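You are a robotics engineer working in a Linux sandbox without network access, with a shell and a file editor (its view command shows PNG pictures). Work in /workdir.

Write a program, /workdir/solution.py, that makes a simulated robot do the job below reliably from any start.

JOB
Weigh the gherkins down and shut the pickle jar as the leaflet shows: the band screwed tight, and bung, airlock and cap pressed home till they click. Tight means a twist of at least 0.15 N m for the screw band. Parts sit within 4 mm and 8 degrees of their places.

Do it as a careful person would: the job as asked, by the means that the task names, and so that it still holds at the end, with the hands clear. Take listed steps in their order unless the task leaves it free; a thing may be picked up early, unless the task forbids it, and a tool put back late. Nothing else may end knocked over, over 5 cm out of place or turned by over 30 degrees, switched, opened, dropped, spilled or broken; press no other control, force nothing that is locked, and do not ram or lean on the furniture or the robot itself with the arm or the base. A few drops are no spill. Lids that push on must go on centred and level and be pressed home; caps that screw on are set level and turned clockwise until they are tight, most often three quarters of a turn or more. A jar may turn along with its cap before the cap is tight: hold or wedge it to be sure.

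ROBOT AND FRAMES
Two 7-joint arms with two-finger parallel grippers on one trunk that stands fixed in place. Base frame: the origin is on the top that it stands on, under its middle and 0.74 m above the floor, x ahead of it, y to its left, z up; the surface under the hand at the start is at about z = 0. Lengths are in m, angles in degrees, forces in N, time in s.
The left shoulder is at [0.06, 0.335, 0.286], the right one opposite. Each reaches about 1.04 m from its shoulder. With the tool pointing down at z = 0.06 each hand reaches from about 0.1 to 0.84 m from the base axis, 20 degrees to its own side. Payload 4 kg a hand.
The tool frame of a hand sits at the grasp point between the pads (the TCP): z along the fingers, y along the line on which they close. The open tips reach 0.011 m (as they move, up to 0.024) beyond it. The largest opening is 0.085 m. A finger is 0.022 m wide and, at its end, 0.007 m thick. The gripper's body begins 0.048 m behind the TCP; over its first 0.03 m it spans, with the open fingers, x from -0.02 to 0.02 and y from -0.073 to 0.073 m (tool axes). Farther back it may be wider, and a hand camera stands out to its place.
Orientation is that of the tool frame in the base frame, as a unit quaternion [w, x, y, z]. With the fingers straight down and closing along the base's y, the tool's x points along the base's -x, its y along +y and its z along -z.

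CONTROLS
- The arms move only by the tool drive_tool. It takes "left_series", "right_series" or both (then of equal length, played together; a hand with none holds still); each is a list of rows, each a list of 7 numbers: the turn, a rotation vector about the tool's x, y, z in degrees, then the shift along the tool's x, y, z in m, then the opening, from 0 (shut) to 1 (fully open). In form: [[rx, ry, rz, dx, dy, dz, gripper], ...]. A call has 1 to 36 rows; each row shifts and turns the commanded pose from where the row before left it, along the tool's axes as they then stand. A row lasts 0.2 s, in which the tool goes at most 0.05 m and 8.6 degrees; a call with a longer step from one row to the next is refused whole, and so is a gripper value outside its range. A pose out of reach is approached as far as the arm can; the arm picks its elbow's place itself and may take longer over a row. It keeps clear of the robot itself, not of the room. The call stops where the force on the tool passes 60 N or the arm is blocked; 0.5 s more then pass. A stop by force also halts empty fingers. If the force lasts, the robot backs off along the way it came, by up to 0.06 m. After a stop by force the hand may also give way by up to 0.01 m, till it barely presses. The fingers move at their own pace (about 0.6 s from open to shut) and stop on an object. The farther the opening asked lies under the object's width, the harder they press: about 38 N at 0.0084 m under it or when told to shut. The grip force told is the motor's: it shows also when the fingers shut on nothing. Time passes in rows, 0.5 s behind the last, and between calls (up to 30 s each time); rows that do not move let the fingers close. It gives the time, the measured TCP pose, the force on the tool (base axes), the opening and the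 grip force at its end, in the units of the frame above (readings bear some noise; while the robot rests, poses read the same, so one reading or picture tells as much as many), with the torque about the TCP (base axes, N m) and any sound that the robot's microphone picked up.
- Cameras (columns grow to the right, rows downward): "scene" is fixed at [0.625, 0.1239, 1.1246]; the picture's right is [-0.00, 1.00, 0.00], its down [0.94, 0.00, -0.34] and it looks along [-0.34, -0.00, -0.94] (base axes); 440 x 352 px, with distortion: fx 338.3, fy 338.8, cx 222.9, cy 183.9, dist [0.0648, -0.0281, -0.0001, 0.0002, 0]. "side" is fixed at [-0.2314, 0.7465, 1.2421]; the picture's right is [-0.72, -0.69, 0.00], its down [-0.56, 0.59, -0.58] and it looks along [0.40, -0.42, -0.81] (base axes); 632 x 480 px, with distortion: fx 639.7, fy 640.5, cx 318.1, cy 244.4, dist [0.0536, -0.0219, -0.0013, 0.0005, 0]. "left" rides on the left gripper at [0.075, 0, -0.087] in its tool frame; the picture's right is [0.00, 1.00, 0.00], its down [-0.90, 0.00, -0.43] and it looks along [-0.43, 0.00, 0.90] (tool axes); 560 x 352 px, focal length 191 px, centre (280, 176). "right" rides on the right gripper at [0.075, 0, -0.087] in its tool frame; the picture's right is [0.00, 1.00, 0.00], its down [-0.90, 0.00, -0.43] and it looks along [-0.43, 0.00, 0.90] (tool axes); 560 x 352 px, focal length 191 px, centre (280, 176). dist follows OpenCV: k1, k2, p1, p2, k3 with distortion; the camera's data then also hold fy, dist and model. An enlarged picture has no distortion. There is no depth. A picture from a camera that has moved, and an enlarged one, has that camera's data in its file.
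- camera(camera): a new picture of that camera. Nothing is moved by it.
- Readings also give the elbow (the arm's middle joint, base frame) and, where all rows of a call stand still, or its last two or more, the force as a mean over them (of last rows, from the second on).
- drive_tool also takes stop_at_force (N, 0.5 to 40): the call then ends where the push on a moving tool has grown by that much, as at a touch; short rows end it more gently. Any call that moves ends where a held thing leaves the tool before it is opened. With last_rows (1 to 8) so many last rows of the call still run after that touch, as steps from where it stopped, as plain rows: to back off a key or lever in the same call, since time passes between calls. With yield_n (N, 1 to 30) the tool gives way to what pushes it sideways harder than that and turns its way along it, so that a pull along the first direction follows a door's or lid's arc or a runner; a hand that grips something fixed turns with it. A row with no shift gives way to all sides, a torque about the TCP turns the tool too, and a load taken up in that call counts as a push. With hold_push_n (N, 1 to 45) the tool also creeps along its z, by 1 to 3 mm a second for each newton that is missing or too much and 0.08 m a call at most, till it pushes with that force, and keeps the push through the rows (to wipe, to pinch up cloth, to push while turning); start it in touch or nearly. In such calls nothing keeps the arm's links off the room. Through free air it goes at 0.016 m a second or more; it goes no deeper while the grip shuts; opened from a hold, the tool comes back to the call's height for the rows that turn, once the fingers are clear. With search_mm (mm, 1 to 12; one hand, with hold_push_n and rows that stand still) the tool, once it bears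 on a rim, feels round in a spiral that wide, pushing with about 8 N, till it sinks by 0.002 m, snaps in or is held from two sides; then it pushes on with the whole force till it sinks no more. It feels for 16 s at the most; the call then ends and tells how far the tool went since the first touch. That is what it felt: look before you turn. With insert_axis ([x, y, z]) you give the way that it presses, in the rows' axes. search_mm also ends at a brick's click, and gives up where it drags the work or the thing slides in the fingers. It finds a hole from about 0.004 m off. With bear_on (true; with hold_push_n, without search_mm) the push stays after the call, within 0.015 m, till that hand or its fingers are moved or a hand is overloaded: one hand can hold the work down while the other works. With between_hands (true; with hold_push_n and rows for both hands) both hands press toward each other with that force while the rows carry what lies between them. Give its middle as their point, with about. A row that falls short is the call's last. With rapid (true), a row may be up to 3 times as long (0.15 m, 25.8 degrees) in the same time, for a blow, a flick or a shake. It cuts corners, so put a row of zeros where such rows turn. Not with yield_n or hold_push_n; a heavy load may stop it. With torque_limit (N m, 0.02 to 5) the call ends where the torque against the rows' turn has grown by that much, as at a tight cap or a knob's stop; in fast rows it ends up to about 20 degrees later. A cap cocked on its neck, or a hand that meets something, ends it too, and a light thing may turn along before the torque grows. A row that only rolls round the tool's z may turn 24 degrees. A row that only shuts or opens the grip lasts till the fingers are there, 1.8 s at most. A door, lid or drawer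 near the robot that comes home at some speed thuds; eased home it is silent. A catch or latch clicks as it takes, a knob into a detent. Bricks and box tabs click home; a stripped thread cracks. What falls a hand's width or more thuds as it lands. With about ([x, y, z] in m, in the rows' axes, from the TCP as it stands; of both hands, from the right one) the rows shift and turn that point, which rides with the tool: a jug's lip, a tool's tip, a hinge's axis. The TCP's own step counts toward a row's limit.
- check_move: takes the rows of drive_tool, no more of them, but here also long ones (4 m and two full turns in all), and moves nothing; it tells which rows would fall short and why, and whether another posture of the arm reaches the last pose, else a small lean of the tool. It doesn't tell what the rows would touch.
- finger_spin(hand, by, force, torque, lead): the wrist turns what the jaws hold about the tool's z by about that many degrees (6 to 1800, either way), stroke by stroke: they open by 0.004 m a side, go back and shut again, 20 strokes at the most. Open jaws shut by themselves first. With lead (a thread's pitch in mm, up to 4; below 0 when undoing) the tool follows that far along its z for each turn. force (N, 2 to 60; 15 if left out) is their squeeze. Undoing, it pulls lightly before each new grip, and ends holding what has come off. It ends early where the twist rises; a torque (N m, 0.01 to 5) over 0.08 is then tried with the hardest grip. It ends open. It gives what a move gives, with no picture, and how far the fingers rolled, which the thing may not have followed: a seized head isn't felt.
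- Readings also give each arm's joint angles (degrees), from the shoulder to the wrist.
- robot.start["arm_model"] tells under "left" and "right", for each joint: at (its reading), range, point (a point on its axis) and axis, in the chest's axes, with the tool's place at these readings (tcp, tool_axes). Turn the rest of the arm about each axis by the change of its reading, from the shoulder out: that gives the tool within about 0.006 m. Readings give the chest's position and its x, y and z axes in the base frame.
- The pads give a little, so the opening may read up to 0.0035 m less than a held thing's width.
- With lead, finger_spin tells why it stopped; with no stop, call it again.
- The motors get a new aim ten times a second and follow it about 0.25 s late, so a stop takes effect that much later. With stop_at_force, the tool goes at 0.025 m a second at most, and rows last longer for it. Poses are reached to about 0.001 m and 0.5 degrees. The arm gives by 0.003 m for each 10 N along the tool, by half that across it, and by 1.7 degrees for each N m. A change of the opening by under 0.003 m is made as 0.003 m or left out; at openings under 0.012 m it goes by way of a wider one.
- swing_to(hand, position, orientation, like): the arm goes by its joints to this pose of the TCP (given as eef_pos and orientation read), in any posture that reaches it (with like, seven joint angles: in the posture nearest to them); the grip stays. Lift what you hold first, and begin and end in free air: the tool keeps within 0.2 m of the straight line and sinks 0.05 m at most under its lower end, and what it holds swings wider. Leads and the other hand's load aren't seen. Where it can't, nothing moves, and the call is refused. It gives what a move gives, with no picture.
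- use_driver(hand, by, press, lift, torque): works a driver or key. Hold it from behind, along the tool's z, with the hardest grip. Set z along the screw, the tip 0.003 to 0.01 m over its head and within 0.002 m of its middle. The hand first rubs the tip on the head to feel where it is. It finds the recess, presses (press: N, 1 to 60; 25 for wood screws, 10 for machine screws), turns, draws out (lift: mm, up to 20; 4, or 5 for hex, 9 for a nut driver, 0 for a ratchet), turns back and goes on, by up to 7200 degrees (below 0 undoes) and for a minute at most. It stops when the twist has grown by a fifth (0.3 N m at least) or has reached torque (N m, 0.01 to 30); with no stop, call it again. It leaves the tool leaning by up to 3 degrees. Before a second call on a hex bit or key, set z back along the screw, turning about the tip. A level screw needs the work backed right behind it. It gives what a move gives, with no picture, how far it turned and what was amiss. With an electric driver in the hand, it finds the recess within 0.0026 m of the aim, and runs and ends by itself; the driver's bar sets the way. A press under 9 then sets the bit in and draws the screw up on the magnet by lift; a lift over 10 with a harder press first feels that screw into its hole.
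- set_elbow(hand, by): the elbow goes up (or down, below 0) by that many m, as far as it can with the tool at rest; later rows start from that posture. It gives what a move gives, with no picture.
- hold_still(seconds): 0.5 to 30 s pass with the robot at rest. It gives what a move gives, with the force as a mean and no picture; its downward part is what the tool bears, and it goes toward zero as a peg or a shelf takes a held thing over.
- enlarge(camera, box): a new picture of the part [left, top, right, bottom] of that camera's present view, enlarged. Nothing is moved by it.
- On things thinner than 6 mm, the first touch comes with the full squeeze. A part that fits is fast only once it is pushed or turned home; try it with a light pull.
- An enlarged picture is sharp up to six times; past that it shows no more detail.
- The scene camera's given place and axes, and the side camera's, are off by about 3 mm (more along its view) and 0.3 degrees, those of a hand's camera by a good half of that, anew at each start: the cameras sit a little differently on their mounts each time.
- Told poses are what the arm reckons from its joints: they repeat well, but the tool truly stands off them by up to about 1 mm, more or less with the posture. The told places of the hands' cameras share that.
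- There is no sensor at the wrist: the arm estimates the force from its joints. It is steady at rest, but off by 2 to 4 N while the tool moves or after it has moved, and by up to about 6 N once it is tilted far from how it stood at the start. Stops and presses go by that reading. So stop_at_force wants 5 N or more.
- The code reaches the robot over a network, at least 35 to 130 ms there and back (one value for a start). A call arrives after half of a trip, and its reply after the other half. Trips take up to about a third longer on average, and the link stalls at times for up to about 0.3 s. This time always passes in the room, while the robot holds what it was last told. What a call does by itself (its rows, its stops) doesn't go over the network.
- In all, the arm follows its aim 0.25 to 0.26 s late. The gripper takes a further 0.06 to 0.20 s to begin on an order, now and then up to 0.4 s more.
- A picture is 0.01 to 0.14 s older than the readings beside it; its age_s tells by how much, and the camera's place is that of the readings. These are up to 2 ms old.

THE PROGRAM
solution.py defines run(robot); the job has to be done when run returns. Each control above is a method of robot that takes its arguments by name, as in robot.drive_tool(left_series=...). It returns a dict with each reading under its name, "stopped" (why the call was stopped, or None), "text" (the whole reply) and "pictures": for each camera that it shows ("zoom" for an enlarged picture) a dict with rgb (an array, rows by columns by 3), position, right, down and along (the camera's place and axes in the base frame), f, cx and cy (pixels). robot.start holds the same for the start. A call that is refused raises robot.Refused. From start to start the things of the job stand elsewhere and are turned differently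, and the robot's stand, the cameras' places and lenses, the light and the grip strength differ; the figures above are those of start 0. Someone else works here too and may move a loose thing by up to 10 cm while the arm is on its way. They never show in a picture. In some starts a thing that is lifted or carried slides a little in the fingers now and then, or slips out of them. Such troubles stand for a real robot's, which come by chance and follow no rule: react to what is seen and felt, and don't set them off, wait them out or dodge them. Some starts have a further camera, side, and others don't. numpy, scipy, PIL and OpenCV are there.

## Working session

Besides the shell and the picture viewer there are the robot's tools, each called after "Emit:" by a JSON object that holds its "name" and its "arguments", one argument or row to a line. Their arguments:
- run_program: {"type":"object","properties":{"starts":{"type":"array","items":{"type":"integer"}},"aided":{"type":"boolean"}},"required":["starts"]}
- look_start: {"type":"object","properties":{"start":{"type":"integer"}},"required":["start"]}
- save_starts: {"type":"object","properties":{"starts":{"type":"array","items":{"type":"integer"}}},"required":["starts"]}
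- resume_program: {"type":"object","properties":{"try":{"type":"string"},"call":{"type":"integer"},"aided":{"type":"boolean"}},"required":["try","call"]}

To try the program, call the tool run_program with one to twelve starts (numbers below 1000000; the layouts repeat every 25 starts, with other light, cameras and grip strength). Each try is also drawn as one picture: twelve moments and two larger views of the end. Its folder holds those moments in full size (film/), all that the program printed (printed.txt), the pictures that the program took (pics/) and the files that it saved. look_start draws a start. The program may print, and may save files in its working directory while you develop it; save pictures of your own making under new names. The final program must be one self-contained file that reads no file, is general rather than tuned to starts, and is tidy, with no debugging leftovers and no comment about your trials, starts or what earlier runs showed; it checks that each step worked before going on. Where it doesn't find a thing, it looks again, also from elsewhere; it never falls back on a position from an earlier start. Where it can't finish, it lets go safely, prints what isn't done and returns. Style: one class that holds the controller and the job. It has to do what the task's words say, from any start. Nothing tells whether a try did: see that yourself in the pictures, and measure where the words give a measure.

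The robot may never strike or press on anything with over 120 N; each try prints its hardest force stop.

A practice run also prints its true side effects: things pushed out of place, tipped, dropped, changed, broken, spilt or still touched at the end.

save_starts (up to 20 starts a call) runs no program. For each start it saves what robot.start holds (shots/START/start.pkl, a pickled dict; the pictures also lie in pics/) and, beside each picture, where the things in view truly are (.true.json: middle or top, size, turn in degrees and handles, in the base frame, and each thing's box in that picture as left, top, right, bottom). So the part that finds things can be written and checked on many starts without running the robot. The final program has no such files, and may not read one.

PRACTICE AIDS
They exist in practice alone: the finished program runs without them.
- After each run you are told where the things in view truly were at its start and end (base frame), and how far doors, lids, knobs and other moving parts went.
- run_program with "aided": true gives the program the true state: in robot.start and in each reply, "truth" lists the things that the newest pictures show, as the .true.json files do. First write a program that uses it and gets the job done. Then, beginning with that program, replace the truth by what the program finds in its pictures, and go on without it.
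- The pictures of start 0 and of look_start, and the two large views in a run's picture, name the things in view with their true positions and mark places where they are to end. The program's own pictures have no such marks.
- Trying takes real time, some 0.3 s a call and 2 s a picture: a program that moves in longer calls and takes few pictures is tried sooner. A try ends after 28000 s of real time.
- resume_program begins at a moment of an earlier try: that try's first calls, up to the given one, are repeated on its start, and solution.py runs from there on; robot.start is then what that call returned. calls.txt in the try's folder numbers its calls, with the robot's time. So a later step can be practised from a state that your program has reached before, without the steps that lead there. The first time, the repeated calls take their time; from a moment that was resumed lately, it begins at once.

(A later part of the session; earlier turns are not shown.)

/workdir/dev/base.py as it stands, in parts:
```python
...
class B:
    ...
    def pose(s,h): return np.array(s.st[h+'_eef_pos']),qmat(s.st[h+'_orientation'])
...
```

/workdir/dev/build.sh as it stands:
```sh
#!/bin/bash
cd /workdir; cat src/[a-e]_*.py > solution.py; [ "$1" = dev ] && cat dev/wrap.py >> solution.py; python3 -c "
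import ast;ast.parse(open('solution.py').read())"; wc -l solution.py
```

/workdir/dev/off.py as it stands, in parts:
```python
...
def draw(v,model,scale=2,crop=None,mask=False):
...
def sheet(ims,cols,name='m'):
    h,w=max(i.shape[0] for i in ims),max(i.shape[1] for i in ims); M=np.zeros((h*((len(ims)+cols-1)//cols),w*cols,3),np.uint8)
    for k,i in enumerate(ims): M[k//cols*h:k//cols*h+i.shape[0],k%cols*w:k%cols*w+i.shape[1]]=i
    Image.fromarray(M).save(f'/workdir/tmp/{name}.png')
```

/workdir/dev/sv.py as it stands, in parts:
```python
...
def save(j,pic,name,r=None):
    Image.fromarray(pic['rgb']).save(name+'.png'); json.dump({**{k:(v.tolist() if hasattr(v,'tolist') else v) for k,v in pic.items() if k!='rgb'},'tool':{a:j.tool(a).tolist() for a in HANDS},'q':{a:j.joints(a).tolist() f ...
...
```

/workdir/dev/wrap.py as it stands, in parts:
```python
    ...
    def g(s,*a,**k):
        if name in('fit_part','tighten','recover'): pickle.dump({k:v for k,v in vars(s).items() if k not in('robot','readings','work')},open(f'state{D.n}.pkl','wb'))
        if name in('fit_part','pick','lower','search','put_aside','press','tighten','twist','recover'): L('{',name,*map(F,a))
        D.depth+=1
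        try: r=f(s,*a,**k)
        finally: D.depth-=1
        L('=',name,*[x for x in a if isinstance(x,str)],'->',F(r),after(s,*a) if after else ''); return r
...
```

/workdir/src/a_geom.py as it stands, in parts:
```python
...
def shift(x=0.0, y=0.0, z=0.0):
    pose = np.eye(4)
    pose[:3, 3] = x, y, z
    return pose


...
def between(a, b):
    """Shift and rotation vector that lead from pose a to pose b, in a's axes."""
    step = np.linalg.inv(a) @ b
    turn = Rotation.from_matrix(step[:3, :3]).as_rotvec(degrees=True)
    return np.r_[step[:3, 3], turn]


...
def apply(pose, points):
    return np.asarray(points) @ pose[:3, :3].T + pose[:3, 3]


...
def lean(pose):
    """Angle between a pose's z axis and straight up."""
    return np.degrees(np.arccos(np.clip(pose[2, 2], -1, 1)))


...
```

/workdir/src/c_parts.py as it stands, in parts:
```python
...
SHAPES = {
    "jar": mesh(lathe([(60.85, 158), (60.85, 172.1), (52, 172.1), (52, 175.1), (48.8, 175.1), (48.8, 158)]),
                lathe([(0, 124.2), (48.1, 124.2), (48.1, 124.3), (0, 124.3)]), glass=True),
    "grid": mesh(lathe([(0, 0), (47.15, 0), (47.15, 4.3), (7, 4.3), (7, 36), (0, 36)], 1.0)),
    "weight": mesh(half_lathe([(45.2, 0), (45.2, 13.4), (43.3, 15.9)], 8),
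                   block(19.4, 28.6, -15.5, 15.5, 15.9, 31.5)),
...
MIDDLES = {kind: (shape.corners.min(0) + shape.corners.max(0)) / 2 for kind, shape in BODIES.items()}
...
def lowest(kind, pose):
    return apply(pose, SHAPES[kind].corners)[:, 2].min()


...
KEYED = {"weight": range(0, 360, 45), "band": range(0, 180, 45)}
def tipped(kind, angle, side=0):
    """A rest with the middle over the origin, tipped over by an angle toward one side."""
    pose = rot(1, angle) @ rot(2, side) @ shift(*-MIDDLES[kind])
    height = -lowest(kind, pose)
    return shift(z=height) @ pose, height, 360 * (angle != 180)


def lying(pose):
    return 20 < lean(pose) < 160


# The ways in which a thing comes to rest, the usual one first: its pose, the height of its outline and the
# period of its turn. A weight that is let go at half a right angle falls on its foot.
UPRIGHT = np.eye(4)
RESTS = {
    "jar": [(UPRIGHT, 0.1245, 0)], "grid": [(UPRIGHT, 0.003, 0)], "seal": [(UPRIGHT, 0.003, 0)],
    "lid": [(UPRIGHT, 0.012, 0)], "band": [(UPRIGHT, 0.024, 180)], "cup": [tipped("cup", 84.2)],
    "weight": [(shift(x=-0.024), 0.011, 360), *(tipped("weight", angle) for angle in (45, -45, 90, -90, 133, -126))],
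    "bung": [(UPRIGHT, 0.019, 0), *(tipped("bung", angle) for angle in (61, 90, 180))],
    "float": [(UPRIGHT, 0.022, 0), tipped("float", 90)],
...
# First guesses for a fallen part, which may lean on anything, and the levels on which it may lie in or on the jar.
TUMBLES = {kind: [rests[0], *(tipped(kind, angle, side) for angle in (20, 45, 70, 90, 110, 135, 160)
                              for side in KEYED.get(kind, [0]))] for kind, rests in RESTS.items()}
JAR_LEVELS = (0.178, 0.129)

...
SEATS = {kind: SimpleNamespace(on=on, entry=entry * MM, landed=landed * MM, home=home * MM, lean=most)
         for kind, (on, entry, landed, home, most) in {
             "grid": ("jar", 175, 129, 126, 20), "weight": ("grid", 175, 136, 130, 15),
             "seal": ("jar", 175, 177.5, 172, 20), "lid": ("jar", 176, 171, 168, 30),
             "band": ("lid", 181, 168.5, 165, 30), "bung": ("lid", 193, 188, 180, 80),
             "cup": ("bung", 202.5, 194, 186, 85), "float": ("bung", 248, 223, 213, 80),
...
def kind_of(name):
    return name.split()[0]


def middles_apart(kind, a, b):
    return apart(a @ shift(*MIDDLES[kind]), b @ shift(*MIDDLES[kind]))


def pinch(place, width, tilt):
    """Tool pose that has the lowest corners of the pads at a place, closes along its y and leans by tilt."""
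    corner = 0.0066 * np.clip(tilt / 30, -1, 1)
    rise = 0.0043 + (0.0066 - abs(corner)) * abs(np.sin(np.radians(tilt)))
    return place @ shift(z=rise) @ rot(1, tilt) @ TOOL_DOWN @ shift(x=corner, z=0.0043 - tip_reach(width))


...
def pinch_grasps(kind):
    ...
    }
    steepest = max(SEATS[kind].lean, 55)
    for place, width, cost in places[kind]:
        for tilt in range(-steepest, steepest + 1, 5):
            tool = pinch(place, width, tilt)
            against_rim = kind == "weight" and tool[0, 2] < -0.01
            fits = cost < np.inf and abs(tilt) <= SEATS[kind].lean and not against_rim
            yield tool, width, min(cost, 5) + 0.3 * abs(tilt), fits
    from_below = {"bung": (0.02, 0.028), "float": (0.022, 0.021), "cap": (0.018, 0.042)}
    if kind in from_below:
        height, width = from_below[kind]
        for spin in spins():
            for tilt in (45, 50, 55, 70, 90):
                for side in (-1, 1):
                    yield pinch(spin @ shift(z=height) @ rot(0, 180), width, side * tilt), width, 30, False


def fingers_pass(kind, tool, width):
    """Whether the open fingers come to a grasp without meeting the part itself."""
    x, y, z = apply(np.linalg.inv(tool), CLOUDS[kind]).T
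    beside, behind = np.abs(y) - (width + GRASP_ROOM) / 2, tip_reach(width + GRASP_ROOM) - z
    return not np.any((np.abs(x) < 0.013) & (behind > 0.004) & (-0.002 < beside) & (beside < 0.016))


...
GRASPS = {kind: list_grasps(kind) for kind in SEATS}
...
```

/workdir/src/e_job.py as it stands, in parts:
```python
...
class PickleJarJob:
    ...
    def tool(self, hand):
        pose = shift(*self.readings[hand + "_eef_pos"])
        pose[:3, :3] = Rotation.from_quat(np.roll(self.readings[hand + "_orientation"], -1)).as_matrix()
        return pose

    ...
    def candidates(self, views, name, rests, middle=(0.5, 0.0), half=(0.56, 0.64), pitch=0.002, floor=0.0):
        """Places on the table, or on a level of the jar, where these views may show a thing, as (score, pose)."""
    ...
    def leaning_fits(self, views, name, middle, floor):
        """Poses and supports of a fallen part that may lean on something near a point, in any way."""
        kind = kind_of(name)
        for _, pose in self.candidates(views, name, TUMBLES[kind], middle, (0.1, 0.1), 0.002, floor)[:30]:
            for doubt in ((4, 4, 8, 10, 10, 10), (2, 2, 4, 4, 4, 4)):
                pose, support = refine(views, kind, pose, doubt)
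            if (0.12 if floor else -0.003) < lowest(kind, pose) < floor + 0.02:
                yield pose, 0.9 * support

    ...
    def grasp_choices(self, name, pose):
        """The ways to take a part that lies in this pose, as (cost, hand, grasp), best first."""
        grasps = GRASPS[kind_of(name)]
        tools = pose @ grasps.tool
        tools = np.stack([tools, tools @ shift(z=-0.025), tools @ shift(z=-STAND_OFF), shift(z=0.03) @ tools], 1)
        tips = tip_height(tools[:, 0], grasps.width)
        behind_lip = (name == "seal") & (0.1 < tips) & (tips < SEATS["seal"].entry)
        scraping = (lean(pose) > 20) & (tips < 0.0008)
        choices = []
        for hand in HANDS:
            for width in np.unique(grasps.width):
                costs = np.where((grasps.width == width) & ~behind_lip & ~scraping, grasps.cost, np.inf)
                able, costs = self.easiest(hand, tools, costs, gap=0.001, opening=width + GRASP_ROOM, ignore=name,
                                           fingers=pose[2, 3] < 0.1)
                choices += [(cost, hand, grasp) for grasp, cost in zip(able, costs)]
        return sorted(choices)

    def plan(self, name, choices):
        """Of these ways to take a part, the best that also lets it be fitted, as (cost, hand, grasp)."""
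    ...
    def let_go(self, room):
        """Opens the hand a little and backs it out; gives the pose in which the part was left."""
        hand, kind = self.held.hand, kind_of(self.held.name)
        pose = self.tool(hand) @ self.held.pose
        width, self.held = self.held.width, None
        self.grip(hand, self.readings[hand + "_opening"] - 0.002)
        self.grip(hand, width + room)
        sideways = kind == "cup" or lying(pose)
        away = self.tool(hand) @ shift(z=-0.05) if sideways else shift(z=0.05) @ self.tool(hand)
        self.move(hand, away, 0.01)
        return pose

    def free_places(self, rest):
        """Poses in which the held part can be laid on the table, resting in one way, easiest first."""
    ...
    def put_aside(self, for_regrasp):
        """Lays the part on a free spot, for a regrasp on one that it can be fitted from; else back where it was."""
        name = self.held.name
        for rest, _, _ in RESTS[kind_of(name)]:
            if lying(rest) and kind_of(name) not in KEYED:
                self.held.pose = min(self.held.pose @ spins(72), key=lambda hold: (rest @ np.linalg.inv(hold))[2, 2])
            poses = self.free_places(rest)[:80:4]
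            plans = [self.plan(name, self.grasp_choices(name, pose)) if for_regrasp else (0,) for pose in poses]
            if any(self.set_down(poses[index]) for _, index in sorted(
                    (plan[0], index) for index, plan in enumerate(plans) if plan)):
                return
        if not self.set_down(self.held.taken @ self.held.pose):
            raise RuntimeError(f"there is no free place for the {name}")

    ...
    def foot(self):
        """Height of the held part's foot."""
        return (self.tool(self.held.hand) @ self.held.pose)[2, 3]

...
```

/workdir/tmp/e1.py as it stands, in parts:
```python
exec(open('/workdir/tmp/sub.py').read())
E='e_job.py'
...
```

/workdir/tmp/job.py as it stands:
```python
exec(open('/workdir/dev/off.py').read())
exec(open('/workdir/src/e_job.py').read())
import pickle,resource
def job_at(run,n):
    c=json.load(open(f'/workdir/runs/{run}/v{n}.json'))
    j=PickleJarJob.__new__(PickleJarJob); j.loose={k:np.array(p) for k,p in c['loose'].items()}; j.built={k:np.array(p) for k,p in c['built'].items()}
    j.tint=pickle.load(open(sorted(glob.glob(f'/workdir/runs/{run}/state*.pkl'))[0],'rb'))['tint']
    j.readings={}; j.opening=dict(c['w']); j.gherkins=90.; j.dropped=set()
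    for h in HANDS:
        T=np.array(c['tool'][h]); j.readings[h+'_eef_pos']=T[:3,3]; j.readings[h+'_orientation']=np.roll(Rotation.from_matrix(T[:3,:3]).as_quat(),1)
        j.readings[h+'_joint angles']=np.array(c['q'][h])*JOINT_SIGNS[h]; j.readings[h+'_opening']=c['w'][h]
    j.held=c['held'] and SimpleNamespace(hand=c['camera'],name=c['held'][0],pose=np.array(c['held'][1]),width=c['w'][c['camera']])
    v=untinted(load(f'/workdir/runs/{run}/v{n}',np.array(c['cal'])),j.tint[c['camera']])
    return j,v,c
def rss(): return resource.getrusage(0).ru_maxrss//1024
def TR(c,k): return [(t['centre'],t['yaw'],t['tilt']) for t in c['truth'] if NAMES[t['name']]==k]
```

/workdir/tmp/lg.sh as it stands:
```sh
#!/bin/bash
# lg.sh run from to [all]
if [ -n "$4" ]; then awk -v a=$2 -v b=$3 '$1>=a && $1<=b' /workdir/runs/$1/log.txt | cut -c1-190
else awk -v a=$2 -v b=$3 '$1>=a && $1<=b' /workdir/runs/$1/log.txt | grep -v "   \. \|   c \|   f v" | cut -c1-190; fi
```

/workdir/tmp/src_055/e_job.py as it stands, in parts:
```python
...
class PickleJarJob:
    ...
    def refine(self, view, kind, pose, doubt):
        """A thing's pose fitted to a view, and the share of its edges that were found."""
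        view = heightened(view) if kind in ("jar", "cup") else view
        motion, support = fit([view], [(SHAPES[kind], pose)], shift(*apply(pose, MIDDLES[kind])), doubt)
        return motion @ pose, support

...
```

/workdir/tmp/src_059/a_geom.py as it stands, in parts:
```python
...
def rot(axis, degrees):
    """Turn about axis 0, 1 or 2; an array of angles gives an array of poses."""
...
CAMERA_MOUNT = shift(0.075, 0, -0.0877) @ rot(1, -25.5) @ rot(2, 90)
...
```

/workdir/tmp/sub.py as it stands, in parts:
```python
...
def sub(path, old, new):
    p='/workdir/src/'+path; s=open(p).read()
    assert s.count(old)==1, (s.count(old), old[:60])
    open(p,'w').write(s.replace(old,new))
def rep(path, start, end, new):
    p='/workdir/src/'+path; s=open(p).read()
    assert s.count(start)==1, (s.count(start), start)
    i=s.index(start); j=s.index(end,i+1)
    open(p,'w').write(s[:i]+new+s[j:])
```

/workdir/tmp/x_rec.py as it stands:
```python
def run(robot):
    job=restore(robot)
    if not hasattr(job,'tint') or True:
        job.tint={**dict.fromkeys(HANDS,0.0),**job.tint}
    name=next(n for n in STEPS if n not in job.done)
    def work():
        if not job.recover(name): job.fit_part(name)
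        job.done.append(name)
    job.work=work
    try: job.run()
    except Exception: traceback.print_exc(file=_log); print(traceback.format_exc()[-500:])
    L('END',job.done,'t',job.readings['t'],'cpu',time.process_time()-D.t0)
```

```bash
cd /workdir; sed -i 's/< lowest(kind, pose) < floor + 0.02:/< lowest(kind, pose) < floor + 0.03:/' src/e_job.py; cat > tmp/t1.py <<'E'
exec(open('/workdir/tmp/job.py').read())
J=[job_at('060_start13',n) for n in (188,196)]; j=J[0][0]; views=[x[1] for x in J]; kind='weight'; j.loose.pop('weight 2',None)
best=[]
for yaw in (80,90,100):
  for ang in (73,90):
    p=shift(.288,.072,.152)@rot(2,yaw)@rot(1,ang)@shift(*-MIDDLES[kind])
    for doubt in ((4, 4, 8, 10, 10, 10), (2, 2, 4, 4, 4, 4)): p,s=refine(views,kind,p,doubt)
    best.append((s,p)); print(round(s,2),apply(p,MIDDLES[kind])*1e3,lean(p),lowest(kind,p))
p=max(best,key=itemgetter(0))[1]
for vs in (views,views[:1],views[1:]):
  C=j.candidates(vs,'weight 2',TUMBLES[kind],j.built['jar'][:2,3],(.1,.1),.002,.129)
  print([(i,round(s,2),int(np.linalg.norm(between(q,p)[3:]))) for i,(s,q) in enumerate(C) if np.linalg.norm(between(q,p)[3:])<40 and middles_apart(kind,q,p)<0.015],C[0][0],C[29][0])
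sheet([draw(v,[(SHAPES[kind],p)],1) for v in views],2)
j.loose['weight 2']=p; ch=j.grasp_choices('weight 2',p); g=GRASPS[kind]; print([(round(c,1),h,g.width[i],int(lean(p@g.tool[i])),(p@g.tool[i])[:3,3].round(3)) for c,h,i in ch[:6]])
E
python tmp/t1.py
```

```text
0.65 [287.4   78.6  153.09] 71.87541780045255 0.13050364139740417
0.72 [287.74  74.87 155.29] 84.08798530025648 0.13516749969571776
0.64 [287.39  78.62 153.18] 71.72841707691005 0.13055722712121004
0.71 [287.87  74.85 155.45] 84.08471086006885 0.13533617316488464
0.73 [287.57  74.92 155.  ] 83.99627839709699 0.1348533069932475
0.72 [287.77  74.88 155.24] 84.0784306130048 0.13512148356273224
[(8, 0.34, 39), (33, 0.29, 6), (35, 0.29, 14)] 0.4045761525630951 0.310182523727417
[(19, 0.32, 39), (38, 0.26, 14), (47, 0.23, 6)] 0.3459921821951866 0.286126597225666
[(14, 0.35, 39), (40, 0.29, 14), (41, 0.29, 6)] 0.4534032940864563 0.33727534860372543
[(np.float64(6.3), 'left', np.float64(0.016), 173, array([0.29, 0.06, 0.19])), (np.float64(7.5), 'left', np.float64(0.016), 173, array([0.29, 0.06, 0.19])), (np.float64(7.6), 'left', np.float64(0.016), 171, array([0.29, 0.06, 0.19])), (np.float64(8.1), 'left', np.float64(0.016), 172, array([0.29, 0.06, 0.19])), (np.float64(9.0), 'left', np.float64(0.016), 171, array([0.29, 0.06, 0.19])), (np.float64(9.1), 'left', np.float64(0.016), 172, array([0.29, 0.06, 0.19]))]
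```

View /workdir/tmp/m.png

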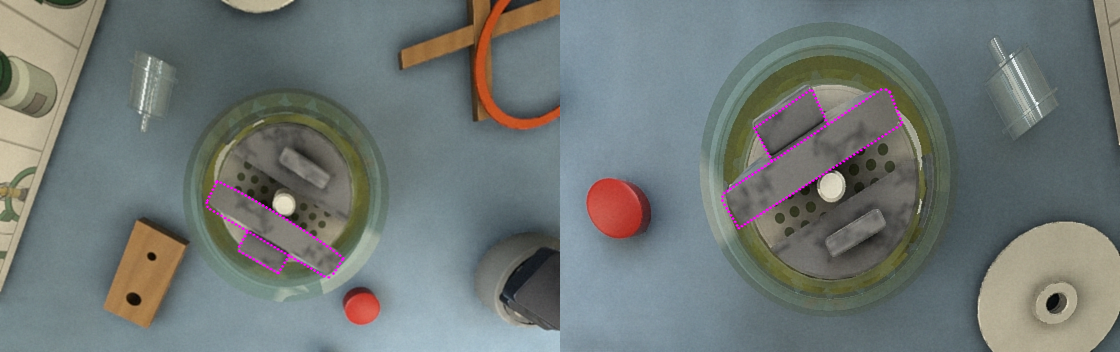

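```bash
cd /workdir; cat > tmp/ed.py <<'E'
exec(open('/workdir/tmp/sub.py').read())
sub('e_job.py','0.002, floor)[:30]:','0.002, floor)[:70]:')
sub('c_parts.py','360 * (angle != 180)','360 * (angle != 180 or kind in KEYED)')
sub('c_parts.py','''# period of its turn. A weight that is let go at half a right angle falls on its foot.''',
'''# period of its turn. A weight, a lid or a band that is let go leaning, at under 60 degrees, falls on its foot.''')
sub('c_parts.py','''    "lid": [(UPRIGHT, 0.012, 0)], "band": [(UPRIGHT, 0.024, 180)], "cup": [tipped("cup", 84.2)],
''','''    "lid": [(UPRIGHT, 0.012, 0), tipped("lid", 55), tipped("lid", 165.4)], "cup": [tipped("cup", 84.2)],
    "band": [(UPRIGHT, 0.024, 180), tipped("band", 55, 90), tipped("band", 180), tipped("band", 161.6, 90)],
''')
sub('c_parts.py','''TUMBLES = {kind: [rests[0], *(tipped(kind, angle, side) for angle in (20, 45, 70, 90, 110, 135, 160)
                              for side in KEYED.get(kind, [0]))] for kind, rests in RESTS.items()}''',
'''TUMBLES = {kind: [rests[0], *(tipped(kind, angle, side) for angle in (20, 45, 70, 90, 110, 135, 160)
                              for side in KEYED.get(kind, [0]) if kind != "seal" or angle < 90)]
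           for kind, rests in RESTS.items()}''')
rep('c_parts.py','    from_below = {','def fingers_pass','''    from_below = {"bung": (shift(z=0.02), 0.028), "float": (shift(z=0.022), 0.021), "cap": (shift(z=0.018), 0.042),
                  "band": (shift(y=0.064, z=0.009), 0.004), "lid": (shift(x=0.03, z=0.008), 0.079)}
    if kind in from_below:
        place, width = from_below[kind]
        for spin, tilt, side in product(spins(), (65, 70, 75) if kind in ("band", "lid") else (45, 50, 55, 70, 90),
                                        (1,) if kind == "lid" else (-1, 1)):
            yield pinch(spin @ place @ rot(0, 180), width, side * tilt), width, 30, False


''')
sub('e_job.py','''            if lying(rest) and kind_of(name) not in KEYED:
                self.held.pose = min(self.held.pose @ spins(72), key=lambda hold: (rest @ np.linalg.inv(hold))[2, 2])
''','''            if lying(rest) and kind_of(name) != "weight":
                rest = min(rest @ spins(72), key=lambda pose: (pose @ np.linalg.inv(self.held.pose))[2, 2])
''')
sub('e_job.py','away = self.tool(hand) @ shift(z=-0.05) if sideways','away = self.tool(hand) @ shift(z=-0.05 - 0.03 * lying(pose)) if sideways')
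sub('e_job.py','''        scraping = (lean(pose) > 20) & (tips < 0.0008)
''','''        through_glass = (pose[2, 3] > 0.1) & (tips < SEATS["seal"].home) & (tools[:, 0, 2, 2] > -0.9)
        scraping = (lean(pose) > 20) & (tips < 0.0008)
        unfit = behind_lip | through_glass | scraping
''')
sub('e_job.py','& ~behind_lip & ~scraping,','& ~unfit,')
E
python tmp/ed.py; cat > tmp/t1.py <<'E'
exec(open('/workdir/tmp/job.py').read())
for k in('band','lid'):
    g=GRASPS[k]; b=g.cost==30; print(k,len(b),b.sum())
    t=g.tool[b][0]; print(t)
j,v,c=job_at('060_start4',251); j.held=None
for k,rest,xy in(('band',2,(.4,-.25)),('band',3,(.4,-.25)),('lid',2,(.4,-.25))):
  for yaw in(0,90,200):
    p=shift(*xy)@rot(2,yaw)@RESTS[k][rest][0]; j.built.pop(k,None); j.loose[k]=p; ch=j.grasp_choices(k,p); g=GRASPS[k]
    print(k,lean(p),len(ch),end=' ')
    if not ch: print(); continue
    _,h,i=ch[0]; T=p@g.tool[i]; print(h,g.cost[i],T[:3,3],int(lean(T)),'cam',(T@CAMERA_MOUNT)[2,3].round(3),end=' ')
    j.loose.pop(k); j.held=SimpleNamespace(hand=h,name=k,width=g.width[i],pose=np.linalg.inv(g.tool[i]))
    r=min(RESTS[k][1][0]@spins(72),key=lambda q:(q@np.linalg.inv(j.held.pose))[2,2]); P_=j.free_places(r)
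    print('places',len(P_),int(lean(r@g.tool[i])),[j.plan(k,j.grasp_choices(k,q)) is not None for q in P_[:40:8]]); j.held=None
print(rss())
E
python tmp/t1.py
```

```text
band 969 61
[[-0.42  0.    0.91 -0.02]
 [ 0.   -1.    0.    0.06]
 [ 0.91  0.    0.42 -0.01]
 [ 0.    0.    0.    1.  ]]
lid 624 72
[[-0.42  0.   -0.91  0.03]
 [-0.   -1.    0.   -0.  ]
 [-0.91  0.    0.42 -0.01]
 [ 0.    0.    0.    1.  ]]
band 180.0 3 right 30.0 [ 0.45 -0.2   0.06] 115 cam 0.161 places 133 119 [True, True, True, True, True]
band 180.0 4 right 30.0 [ 0.45 -0.2   0.06] 115 cam 0.161 places 133 119 [True, True, True, True, True]
band 180.0 5 right 30.0 [ 0.45 -0.21  0.06] 115 cam 0.161 places 133 119 [True, True, True, True, True]
band 161.6 10 right 30.0 [ 0.44 -0.22  0.07] 127 cam 0.068 places 73 119 [True, True, True, True, True]
band 161.6 23 right 30.0 [ 0.34 -0.25  0.06] 133 cam 0.065 places 73 120 [True, True, True, True, True]
band 161.6 15 right 30.0 [ 0.35 -0.25  0.07] 113 cam 0.045 places 73 120 [True, True, True, True, True]
lid 165.4 2 left 30.0 [ 0.42 -0.23  0.04] 124 cam 0.15 places 69 119 [True, True, True, True, False]
lid 165.4 16 right 30.0 [ 0.4  -0.22  0.04] 129 cam 0.157 places 143 119 [True, True, True, True, True]
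lid 165.4 10 right 30.0 [ 0.39 -0.22  0.03] 114 cam 0.136 places 143 119 [True, True, True, True, True]
284
```

```bash
cd /workdir; cat > tmp/ed.py <<'E'
exec(open('/workdir/tmp/sub.py').read())
rep('c_parts.py','    from_below = {','def fingers_pass','''    either_way, camera_up = np.outer((45, 50, 55, 70, 90), (-1, 1)).ravel(), (60, 65, 70)
    from_below = {"bung": (shift(z=0.02), 0.028, either_way), "float": (shift(z=0.022), 0.021, either_way),
                  "cap": (shift(z=0.018), 0.042, either_way), "lid": (shift(x=0.03, z=0.008), 0.079, camera_up),
                  "band": (shift(y=0.064, z=0.009), 0.004, camera_up)}
    if kind in from_below:
        place, width, tilts = from_below[kind]
        for spin, tilt in product(spins(), tilts):
            yield pinch(spin @ place @ rot(0, 180), width, tilt), width, 30, False


''')
E
python tmp/ed.py; python tmp/t1.py | grep -v "^ \[\|^\[\["; ls runs/060_start{2,11,7,13,6}/state*.pkl | tr '\n' ' '; dev/exp.sh runs/060_start2/state282.pkl tmp/x_rec.py; (while true; do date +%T; ps aux --sort=-rss | head -4 | tail -3 | cut -c1-130; sleep 60; done > tmp/mon.txt 2>&1 &) ; sleep 1
```

```text
band 961 53
lid 624 72
band 180.0 8 right 30.0 [ 0.45 -0.21  0.06] 120 cam 0.166 places 113 115 [True, True, True, True, True]
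band 180.0 9 right 30.0 [ 0.45 -0.21  0.06] 120 cam 0.166 places 113 115 [True, True, True, True, True]
band 180.0 11 right 30.0 [ 0.46 -0.21  0.06] 120 cam 0.166 places 113 115 [True, True, True, True, True]
band 161.6 6 left 30.0 [ 0.45 -0.27  0.08] 127 cam 0.185 places 45 115 [True, True, False, True, True]
band 161.6 26 right 30.0 [ 0.47 -0.26  0.05] 137 cam 0.17 places 113 114 [True, True, True, True, True]
band 161.6 12 right 30.0 [ 0.44 -0.19  0.04] 127 cam 0.15 places 113 115 [True, True, True, True, True]
lid 165.4 5 right 30.0 [ 0.37 -0.23  0.03] 109 cam 0.127 places 124 115 [True, True, True, True, False]
lid 165.4 25 right 30.0 [ 0.42 -0.23  0.04] 132 cam 0.156 places 124 115 [True, True, True, True, False]
lid 165.4 12 right 30.0 [ 0.39 -0.22  0.03] 118 cam 0.14 places 124 115 [True, True, True, True, False]
280
runs/060_start11/state110.pkl runs/060_start11/state143.pkl runs/060_start11/state158.pkl runs/060_start11/state180.pkl runs/060_start11/state219.pkl runs/060_start11/state254.pkl runs/060_start11/state272.pkl runs/060_start11/state43.pkl runs/060_start11/state76.pkl runs/060_start13/state143.pkl runs/060_start13/state182.pkl runs/060_start13/state196.pkl runs/060_start13/state226.pkl runs/060_start13/state43.pkl runs/060_start13/state76.pkl runs/060_start2/state110.pkl runs/060_start2/state123.pkl runs/060_start2/state161.pkl runs/060_start2/state184.pkl runs/060_start2/state229.pkl runs/060_start2/state264.pkl runs/060_start2/state282.pkl runs/060_start2/state43.pkl runs/060_start2/state76.pkl runs/060_start6/state109.pkl runs/060_start6/state126.pkl runs/060_start6/state175.pkl runs/060_start6/state193.pkl runs/060_start6/state242.pkl runs/060_start6/state277.pkl runs/060_start6/state311.pkl runs/060_start6/state420.pkl runs/060_start6/state43.pkl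 runs/060_start6/state438.pkl runs/060_start6/state511.pkl runs/060_start6/state529.pkl runs/060_start6/state75.pkl runs/060_start7/state130.pkl runs/060_start7/state163.pkl runs/060_start7/state181.pkl runs/060_start7/state230.pkl runs/060_start7/state248.pkl runs/060_start7/state43.pkl runs/060_start7/state77.pkl 
```

Emit:
{"name": "resume_program", "arguments": {
  "try": "060_start2",
  "call": 282,
  "aided": true
}}

```text
start 2: the program ran to its end; ended at 745 s after 82 calls; force stops 0; side effects: none; picture: runs/061_start2/film.png
truly, at the start (base frame, m): pressing grid middle [0.227, 0.095, 0.018], turned 90.0 degrees; marble weight middle [0.302, 0.393, 0.016], turned -105.0 degrees; marble weight middle [0.362, 0.254, 0.016], turned 168.0 degrees; rubber seal middle [0.214, -0.279, 0.009], turned 77.0 degrees; jar lid middle [0.455, -0.195, 0.013], turned -90.0 degrees; airlock float middle [0.172, 0.271, 0.022], turned -111.0 degrees; screw band middle [0.582, -0.351, 0.023], turned -170.0 degrees; rubber bung middle [0.235, 0.212, 0.011], turned 69.0 degrees; airlock cup middle [0.475, 0.027, 0.018], turned 50.0 degrees; airlock cap middle [0.355, 0.149, 0.012], turned -34.0 degrees; pickle jar middle [0.34, -0.05, 0.088], turned -90.0 degrees; airlock holder middle [0.43, 0.12, 0.01], turned -90.0 degrees; leaflet middle [0.658, 0.052, 0.133], turned -92.0 degrees; seal holder middle [0.283, -0.237, 0.006], turned -69.0 degrees
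truly, at the end (base frame, m): pressing grid middle [0.34, -0.049, 0.144], turned 78.0 degrees; marble weight middle [0.34, -0.078, 0.146], turned -90.0 degrees; marble weight middle [0.34, -0.021, 0.146], turned 91.0 degrees; rubber seal middle [0.34, -0.05, 0.174], turned 11.0 degrees; jar lid middle [0.34, -0.05, 0.18], turned -60.0 degrees; airlock float middle [0.172, 0.271, 0.022], turned -111.0 degrees; screw band middle [0.34, -0.05, 0.188], turned -135.0 degrees; rubber bung middle [0.238, 0.26, 0.011], turned -72.0 degrees; airlock cup middle [0.475, 0.027, 0.018], turned 50.0 degrees; airlock cap middle [0.357, 0.151, 0.011], turned -37.0 degrees
Not done: bung, cup, float, cap
```

```bash
cd /workdir; tmp/lg.sh 061_start2 0 90 | cut -c1-160 | grep -v "= plan"; tail -n 8 tmp/mon.txt
```

```text
   0  { recover band
   1   { search band
   9    = search_jar band -> None T(208,137,23 f0 y-173 t180)
  14   = search band -> None (206.0,136.0,0.0 y6 t0.0)T(208,137,23 f0 y-173 t180)
  14  = recover band -> False 
  14  { fit_part band
  14   { pick band
  19    = measure right band -> True (208.2,136.9,46.5 y107 t180.0)T(208,137,23 f0 y-173 t180)
  25    = measure left band -> True (207.2,137.3,46.6 y58 t180.0)T(208,137,23 f0 y-173 t180)
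  29     = feel left -> 0.0007605 
  30    = close_on left -> True 
  33    = measure_hold -> None band(208.0,137.8,75.9 y57 t179.2)T(211,138,53 f30 y-176 t180)
  33   = pick band -> False 
  33   { put_aside
  34    REFUSED swing_to it found no way there; nothing moved
  37    = feel left -> 0.001051 (270.8,107.7,52.7 y-14 t54.5)
  40   = put_aside -> None 
  40   { pick band
  46    = measure left band -> True (311.1,146.0,14.8 y-121 t11.0)T(306,147,34 f-6 y-121 t10)
  52    = measure right band -> True (309.7,147.7,13.0 y-121 t10.8)T(306,147,34 f-6 y-121 t10)
  56     = feel right -> 0.0007237 
  57    = close_on right -> True 
  60    = measure_hold -> None band(309.3,148.0,41.6 y-121 t10.1)T(305,147,65 f25 y-121 t10)
  60   = pick band -> True 
  60   { lower band
  64    = sight -> True (339.5,-49.5,0.0 y0 t0.0)T(340,-50,88 f0 y-90 t0)
  67    = measure_hold -> None band(339.5,-49.2,206.2 y-135 t0.2)T(340,-50,230 f206 y-135 t0)
  74    = feel right -> 0.003483 (339.8,-49.8,164.5 y-135 t0.2)
  74   = lower band -> True 
  81   = inspect right band -> (339.9,-49.4,164.3 y-135 t0.4) T(340,-50,188 f165 y-135 t0)
  81   = sits band -> True 
  81  = fit_part band -> None 
  82  END ['grid', 'weight 1', 'weight 2', 'seal', 'lid', 'band'] t 745.0 cpu 139.83599770299998
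22:16:26
root         1  0.3  0.3  67356 14752 ?        S<Ll 05:50   3:44 /process_api --firecracker-init --addr 0.0.0.0:2024 --max-ws-buff
agent    13782  0.0  0.1   7112  4204 ?        R    22:16   0:00 ps aux --sort=-rss
22:17:26
root         1  0.3  0.3  67356 14752 ?        S<Ll 05:50   3:45 /process_api --firecracker-init --addr 0.0.0.0:2024 --max-ws-buff
agent    13788  0.0  0.1   7112  4172 ?        R    22:17   0:00 ps aux --sort=-rss
```

```bash
cd /workdir; grep -c solution tmp/mon.txt; grep -v "^root\|ps aux" tmp/mon.txt | cut -c1-110 | head -12; for p in $(pgrep -u $(id -u) -x sleep); do kill $(ps -o ppid= -p $p) $p; done; sleep 1; pgrep -u $(id -u) -a sleep; dev/exp.sh runs/060_start7/state248.pkl tmp/x_rec.py
```

```text
0
21:51:26
21:52:26
21:53:26
21:54:26
21:55:26
21:56:26
21:57:26
13820 [sleep] <defunct>
```

Emit:
{"name": "resume_program", "arguments": {
  "try": "060_start7",
  "call": 248,
  "aided": true
}}

```text
start 7: the program ran to its end; ended at 607 s after 76 calls; force stops 0; side effects: none; picture: runs/062_start7/film.png
truly, at the start (base frame, m): pressing grid middle [0.151, 0.161, 0.018], turned -142.0 degrees; marble weight middle [0.351, 0.368, 0.016], turned 173.0 degrees; marble weight middle [0.598, 0.342, 0.016], turned 130.0 degrees; rubber seal middle [0.298, -0.217, 0.002], turned 56.0 degrees; jar lid middle [0.495, -0.013, 0.013], turned -96.0 degrees; airlock float middle [0.164, 0.338, 0.022], turned 15.0 degrees; screw band middle [0.503, -0.323, 0.023], turned -78.0 degrees; rubber bung middle [0.461, 0.09, 0.011], turned 73.0 degrees; airlock cup middle [0.493, 0.159, 0.018], turned -72.0 degrees; airlock cap middle [0.436, 0.399, 0.012], turned -45.0 degrees; pickle jar middle [0.34, 0.1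, 0.088], turned -90.0 degrees; airlock holder middle [0.43, 0.27, 0.01], turned -90.0 degrees; seal holder middle [0.285, -0.07, 0.006], turned -45.0 degrees
truly, at the end (base frame, m): pressing grid middle [0.34, 0.099, 0.144], turned -169.0 degrees; marble weight middle [0.34, 0.128, 0.146], turned 90.0 degrees; marble weight middle [0.34, 0.072, 0.146], turned -90.0 degrees; rubber seal middle [0.339, 0.101, 0.174], turned 113.0 degrees; jar lid middle [0.392, 0.404, 0.015], turned 131.0 degrees; airlock float middle [0.164, 0.338, 0.022], turned 15.0 degrees; screw band middle [0.503, -0.323, 0.023], turned -78.0 degrees; rubber bung middle [0.461, 0.09, 0.011], turned 73.0 degrees; airlock cup middle [0.493, 0.159, 0.018], turned -72.0 degrees; airlock cap middle [0.453, 0.41, 0.012], turned -46.0 degrees; airlock holder middle [0.431, 0.27, 0.01], turned -91.0 degrees; pickle jar middle [0.34, 0.1, 0.088], turned -90.0 degrees; seal holder middle [0.285, -0.07, 0.006], turned -45.0 degrees
Stopped: the left arm has no free way back
Stopped: the left arm has no free way back
Not done: lid, band, bung, cup, float, cap
```

```bash
cd /workdir; tmp/lg.sh 062_start7 10 80 a | cut -c1-165 | grep -v "= plan\|   f v\|   c "
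```

```text
  10       . drive l (318.6,151.7,284.0 y-30 t179.8) F [ 0.4  0.2 -0.2] w85.2/0  Mz0.10
  11       . swing l (345.4,177.8,247.6 y-30 t179.8) F [ 0.2  0.4 -0.1] w85.2/0  [-28   6   0 112   0  62   2]
  14   = search lid -> None (384.0,350.0,0.0 y0 t0.0)T(385,347,16 f-15 y154 t166)
  14  = recover lid -> False 
  14  { fit_part lid
  14   { pick lid
  15       . drive l (345.3,177.5,248.0 y-30 t179.8) F [0.1 0.4 0. ] w85.2/0  Mz0.24
  16       . swing l (397.6,347.2,113.1 y-15 t169.9) F [-0.3  0.7 -1.6] w85.2/0  [  1  27   0 114   3  49  14]
  18    = measure left lid -> True (381.7,347.4,28.9 y176 t165.9)T(385,347,16 f-15 y154 t166)
  19       . drive r (227.7,-335.3,516.5 y-13 t159.9) F [ 0.2 -0.1  0.4] w85.2/0  Mz0.06
  20       . swing l (227.1,334.8,516.8 y-14 t159.8) F [ 0.4  0.5 -1.3] w85.2/0  [  0 -30   1  90   0 100  15]
  21       . swing r (463.7,-40.8,408.2 y72 t151.5) F [-0.4  0.   0.9] w85.2/0  [ 17  18   2  73  27  84 -57]
  22       . swing r (434.3,273.9,87.9 y143 t129.6) F [ 1.8 -1.5  1.4] w85.2/0  [  37   66    3   56   54   66 -126]
  24    = measure right lid -> True (382.2,346.6,28.9 y172 t165.7)T(385,347,16 f-15 y154 t166)
  25       . drive r (434.6,274.0,88.5 y143 t129.6) F [ 1.6 -0.7  1.4] w85.2/0  Mz0.17
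  26       . swing r (429.3,269.2,88.5 y140 t129.3) F [0.9 0.1 0.6] w85.2/0  [  37   63    4   64   57   59 -129]
  27        . drive r (411.0,299.9,59.5 y140 t129.3) F [ 2.2 -2.   1.1] w85.2/0  Mz0.04
  28         . drive r (402.0,320.0,42.0 y140 t129.3) F [ 0.6 -0.4  0.5] w85.2/0  Mz0.06
  28     = feel right -> 0.001873 
  29        . drive r (401.7,321.3,46.7 y140 t128.8) F [0.8 0.1 6. ] w0.0/28  Mz0.04
  30        . drive r (401.6,321.2,46.4 y140 t128.7) F [ 1.2 -0.3  0.2] w85.2/0  Mz-0.03
  31        . drive r (429.2,268.1,84.0 y140 t129.9) F [0.6 0.1 0.9] w85.2/0  Mz-0.02
  31    = close_on right -> False 
  32       . drive r (429.2,268.4,84.4 y140 t129.9) F [0.6 0.1 0.8] w85.2/0  Mz-0.02
  33       . swing r (433.1,266.1,82.9 y142 t124.7) F [0.3 0.9 0.2] w85.2/0  [  36   66    2   63   63   64 -133]
  35    = measure right lid -> True (368.6,370.5,28.4 y159 t170.3)T(370,372,15 f-11 y152 t170)
  36       . drive l (227.6,335.1,516.7 y-14 t159.9) F [ 0.4  0.2 -1.1] w85.2/0  Mz0.00
  37       . swing r (433.2,260.1,223.5 y142 t124.8) F [-0.5 -0.3 -0.6] w85.2/0  [  35   54    2   61   58   71 -120]
  38       . swing r (227.5,-335.1,516.7 y90 t160.0) F [ 0.5 -0.3  0.9] w85.2/0  [  3 -30  -2  90  -1 100 -89]
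  39       . swing l (277.7,330.0,105.2 y76 t109.0) F [ 1.1 -1.4 -0.6] w85.2/0  [-79  62  -3 145  59  57 146]
  40       . swing l (303.4,287.7,54.7 y76 t108.9) F [ 0.7 -0.4 -1.5] w85.2/0  [-76  67  -2 133  60  61 152]
  42    = measure left lid -> True (367.8,371.8,28.0 y159 t170.2)T(370,372,15 f-11 y152 t170)
  43       . drive l (303.0,287.3,55.1 y76 t109.0) F [ 0.7 -0.5 -1.6] w85.2/0  Mz0.11
  44       . swing r (227.6,-335.2,516.6 y89 t160.0) F [ 0.8 -0.4  0.3] w85.2/0  [  3 -30  -2  90  -1 100 -88]
  45       . swing l (301.9,288.2,54.9 y76 t109.0) F [ 1.   0.3 -1.1] w85.2/0  [-76  67  -2 134  60  61 152]
  46        . drive l (328.3,322.4,39.8 y75 t109.1) F [ 0.3  0.3 -1. ] w85.2/0  Mz0.01
  47         . drive l (348.1,342.5,30.4 y75 t109.3) F [ 1.6  0.8 -0.7] w85.2/0  Mz0.01
  47     = feel left -> 0.001704 
  48        . drive l (348.0,342.8,30.0 y75 t109.3) F [ 1.8  0.1 -1.5] w0.0/31  Mz0.08
  49        . drive l (348.0,342.7,29.9 y75 t109.3) F [ 1.6  0.1 -1.5] w85.2/0  Mz0.06
  50        . drive l (302.4,288.0,55.3 y75 t109.2) F [1.4 0.8 0.3] w85.2/0  Mz0.04
  50    = close_on left -> False 
  51       . drive l (302.5,288.4,54.9 y76 t109.0) F [1.2 0.9 0.1] w85.2/0  Mz-0.01
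  52       . swing l (301.3,285.8,47.5 y83 t103.9) F [ 1.6 -0.8 -0.5] w85.2/0  [-77  72  -2 129  57  64 152]
  54    = measure left lid -> True (389.6,403.9,27.5 y169 t169.0)T(392,404,15 f-13 y131 t169)
  55       . drive r (227.6,-335.2,516.6 y89 t160.0) F [ 0.7 -0.4  0.2] w85.2/0  Mz-0.04
  56       . swing l (327.4,334.6,98.2 y82 t104.1) F [ 0.1 -0.7 -1. ] w85.2/0  [-71  66   0 140  67  63 147]
  57       . swing l (302.5,290.8,187.4 y82 t104.0) F [ 1.1 -1.3 -0.7] w85.2/0  [-76  47  -3 138  52  75 167]
  58       . swing l (227.0,335.3,517.2 y-90 t160.0) F [-0.5 -0.7 -0.4] w85.2/0  [ -3 -30   2  90   1 100  90]
  59       . swing r (418.3,36.4,407.5 y136 t136.9) F [-0.1  0.3 -1.2] w85.2/0  [  22   16   -1   85   44   74 -117]
  60       . swing r (413.2,309.5,75.3 y126 t122.1) F [ 1.9  0.  -0.4] w85.2/0  [  42   62    2   80   89   46 -146]
  62    = measure right lid -> True (390.0,402.9,28.1 y169 t169.0)T(392,404,15 f-13 y131 t169)
  63       . drive l (227.3,335.2,516.9 y-90 t160.1) F [-0.5 -0.7 -0.4] w85.2/0  Mz-0.13
  64       . swing r (421.8,31.4,408.0 y137 t136.5) F [ 0.6 -0.2 -1.1] w85.2/0  [  20   16    2   85   44   73 -118]
  65       . swing r (227.1,-335.7,516.9 y90 t159.8) F [0.7 0.7 0.5] w85.2/0  [  2 -30  -2  90  -1 100 -90]
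  66       . swing l (316.9,321.8,183.8 y81 t101.9) F [ 0.3  0.2 -1.4] w85.2/0  [-59  56 -25 145  60  86 147]
  67       . swing l (316.3,321.4,44.2 y80 t101.9) F [ 1.5  0.2 -0.2] w85.2/0  [-76  79  -2 135  67  63 140]
  69    = measure left lid -> True (389.9,403.9,28.0 y169 t169.0)T(392,404,15 f-13 y131 t169)
  70       . drive l (316.2,321.6,44.4 y80 t102.1) F [ 1.6  0.2 -0.1] w85.2/0  Mz-0.03
  71       . swing l (316.1,322.5,44.3 y80 t102.1) F [ 1.6 -0.1 -0.2] w85.2/0  [-76  79  -2 135  68  63 140]
  72        . drive l (346.3,354.8,35.3 y82 t102.3) F [ 1.1 -1.5  2.9] w85.2/0  Mz0.18
  73         . drive l (347.4,356.2,35.5 y82 t102.3) F [ 2.9 -0.8  2.2] w85.2/0 STOP Mz0.23
  74         . drive l (347.6,356.4,35.0 y80 t102.5) F [ 1.6 -1.4  1.3] w85.2/0 STOP Mz0.38
  74     = feel left -> 0.02826 
  75        . drive l (315.9,322.2,42.2 y82 t101.5) F [ 0.5  0.  -0.5] w85.2/0  Mz-0.15
  75    = close_on left -> False 
  76       . drive r (227.7,-335.1,516.7 y90 t159.9) F [1.5 0.7 1. ] w85.2/0  Mz-0.04
  76    NO ROUTE 0.03 left [-75.5  79.7  -2.2 135.1  67.7  63.8 138.3] [  0. -30.   0.  90.   0. 100.  90.] [ 13.5 163.5]
  76    NO ROUTE 0.012 left [-75.5  79.7  -2.2 135.1  67.7  63.8 138.3] [  0. -30.   0.  90.   0. 100.  90.] [ 13.5 163.5]
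  76  NO ROUTE 0.03 left [-75.5  79.7  -2.2 135.1  67.7  63.8 138.3] [  0. -30.   0.  90.   0. 100.  90.] [ 13.5 163.5]
  76  NO ROUTE 0.012 left [-75.5  79.7  -2.2 135.1  67.7  63.8 138.3] [  0. -30.   0.  90.   0. 100.  90.] [ 13.5 163.5]
  76  END ['grid', 'weight 1', 'weight 2', 'seal'] t 606.5 cpu 67.97930333800001
```

```bash
cd /workdir; python - <<'E'
from PIL import Image
M=Image.new('RGB',(1120,352))
for i,n in enumerate((18,42)): M.paste(Image.open(f'runs/062_start7/v{n}.png'),(560*i,0))
M.save('tmp/m.png')
E
```

```text
(no output)
```

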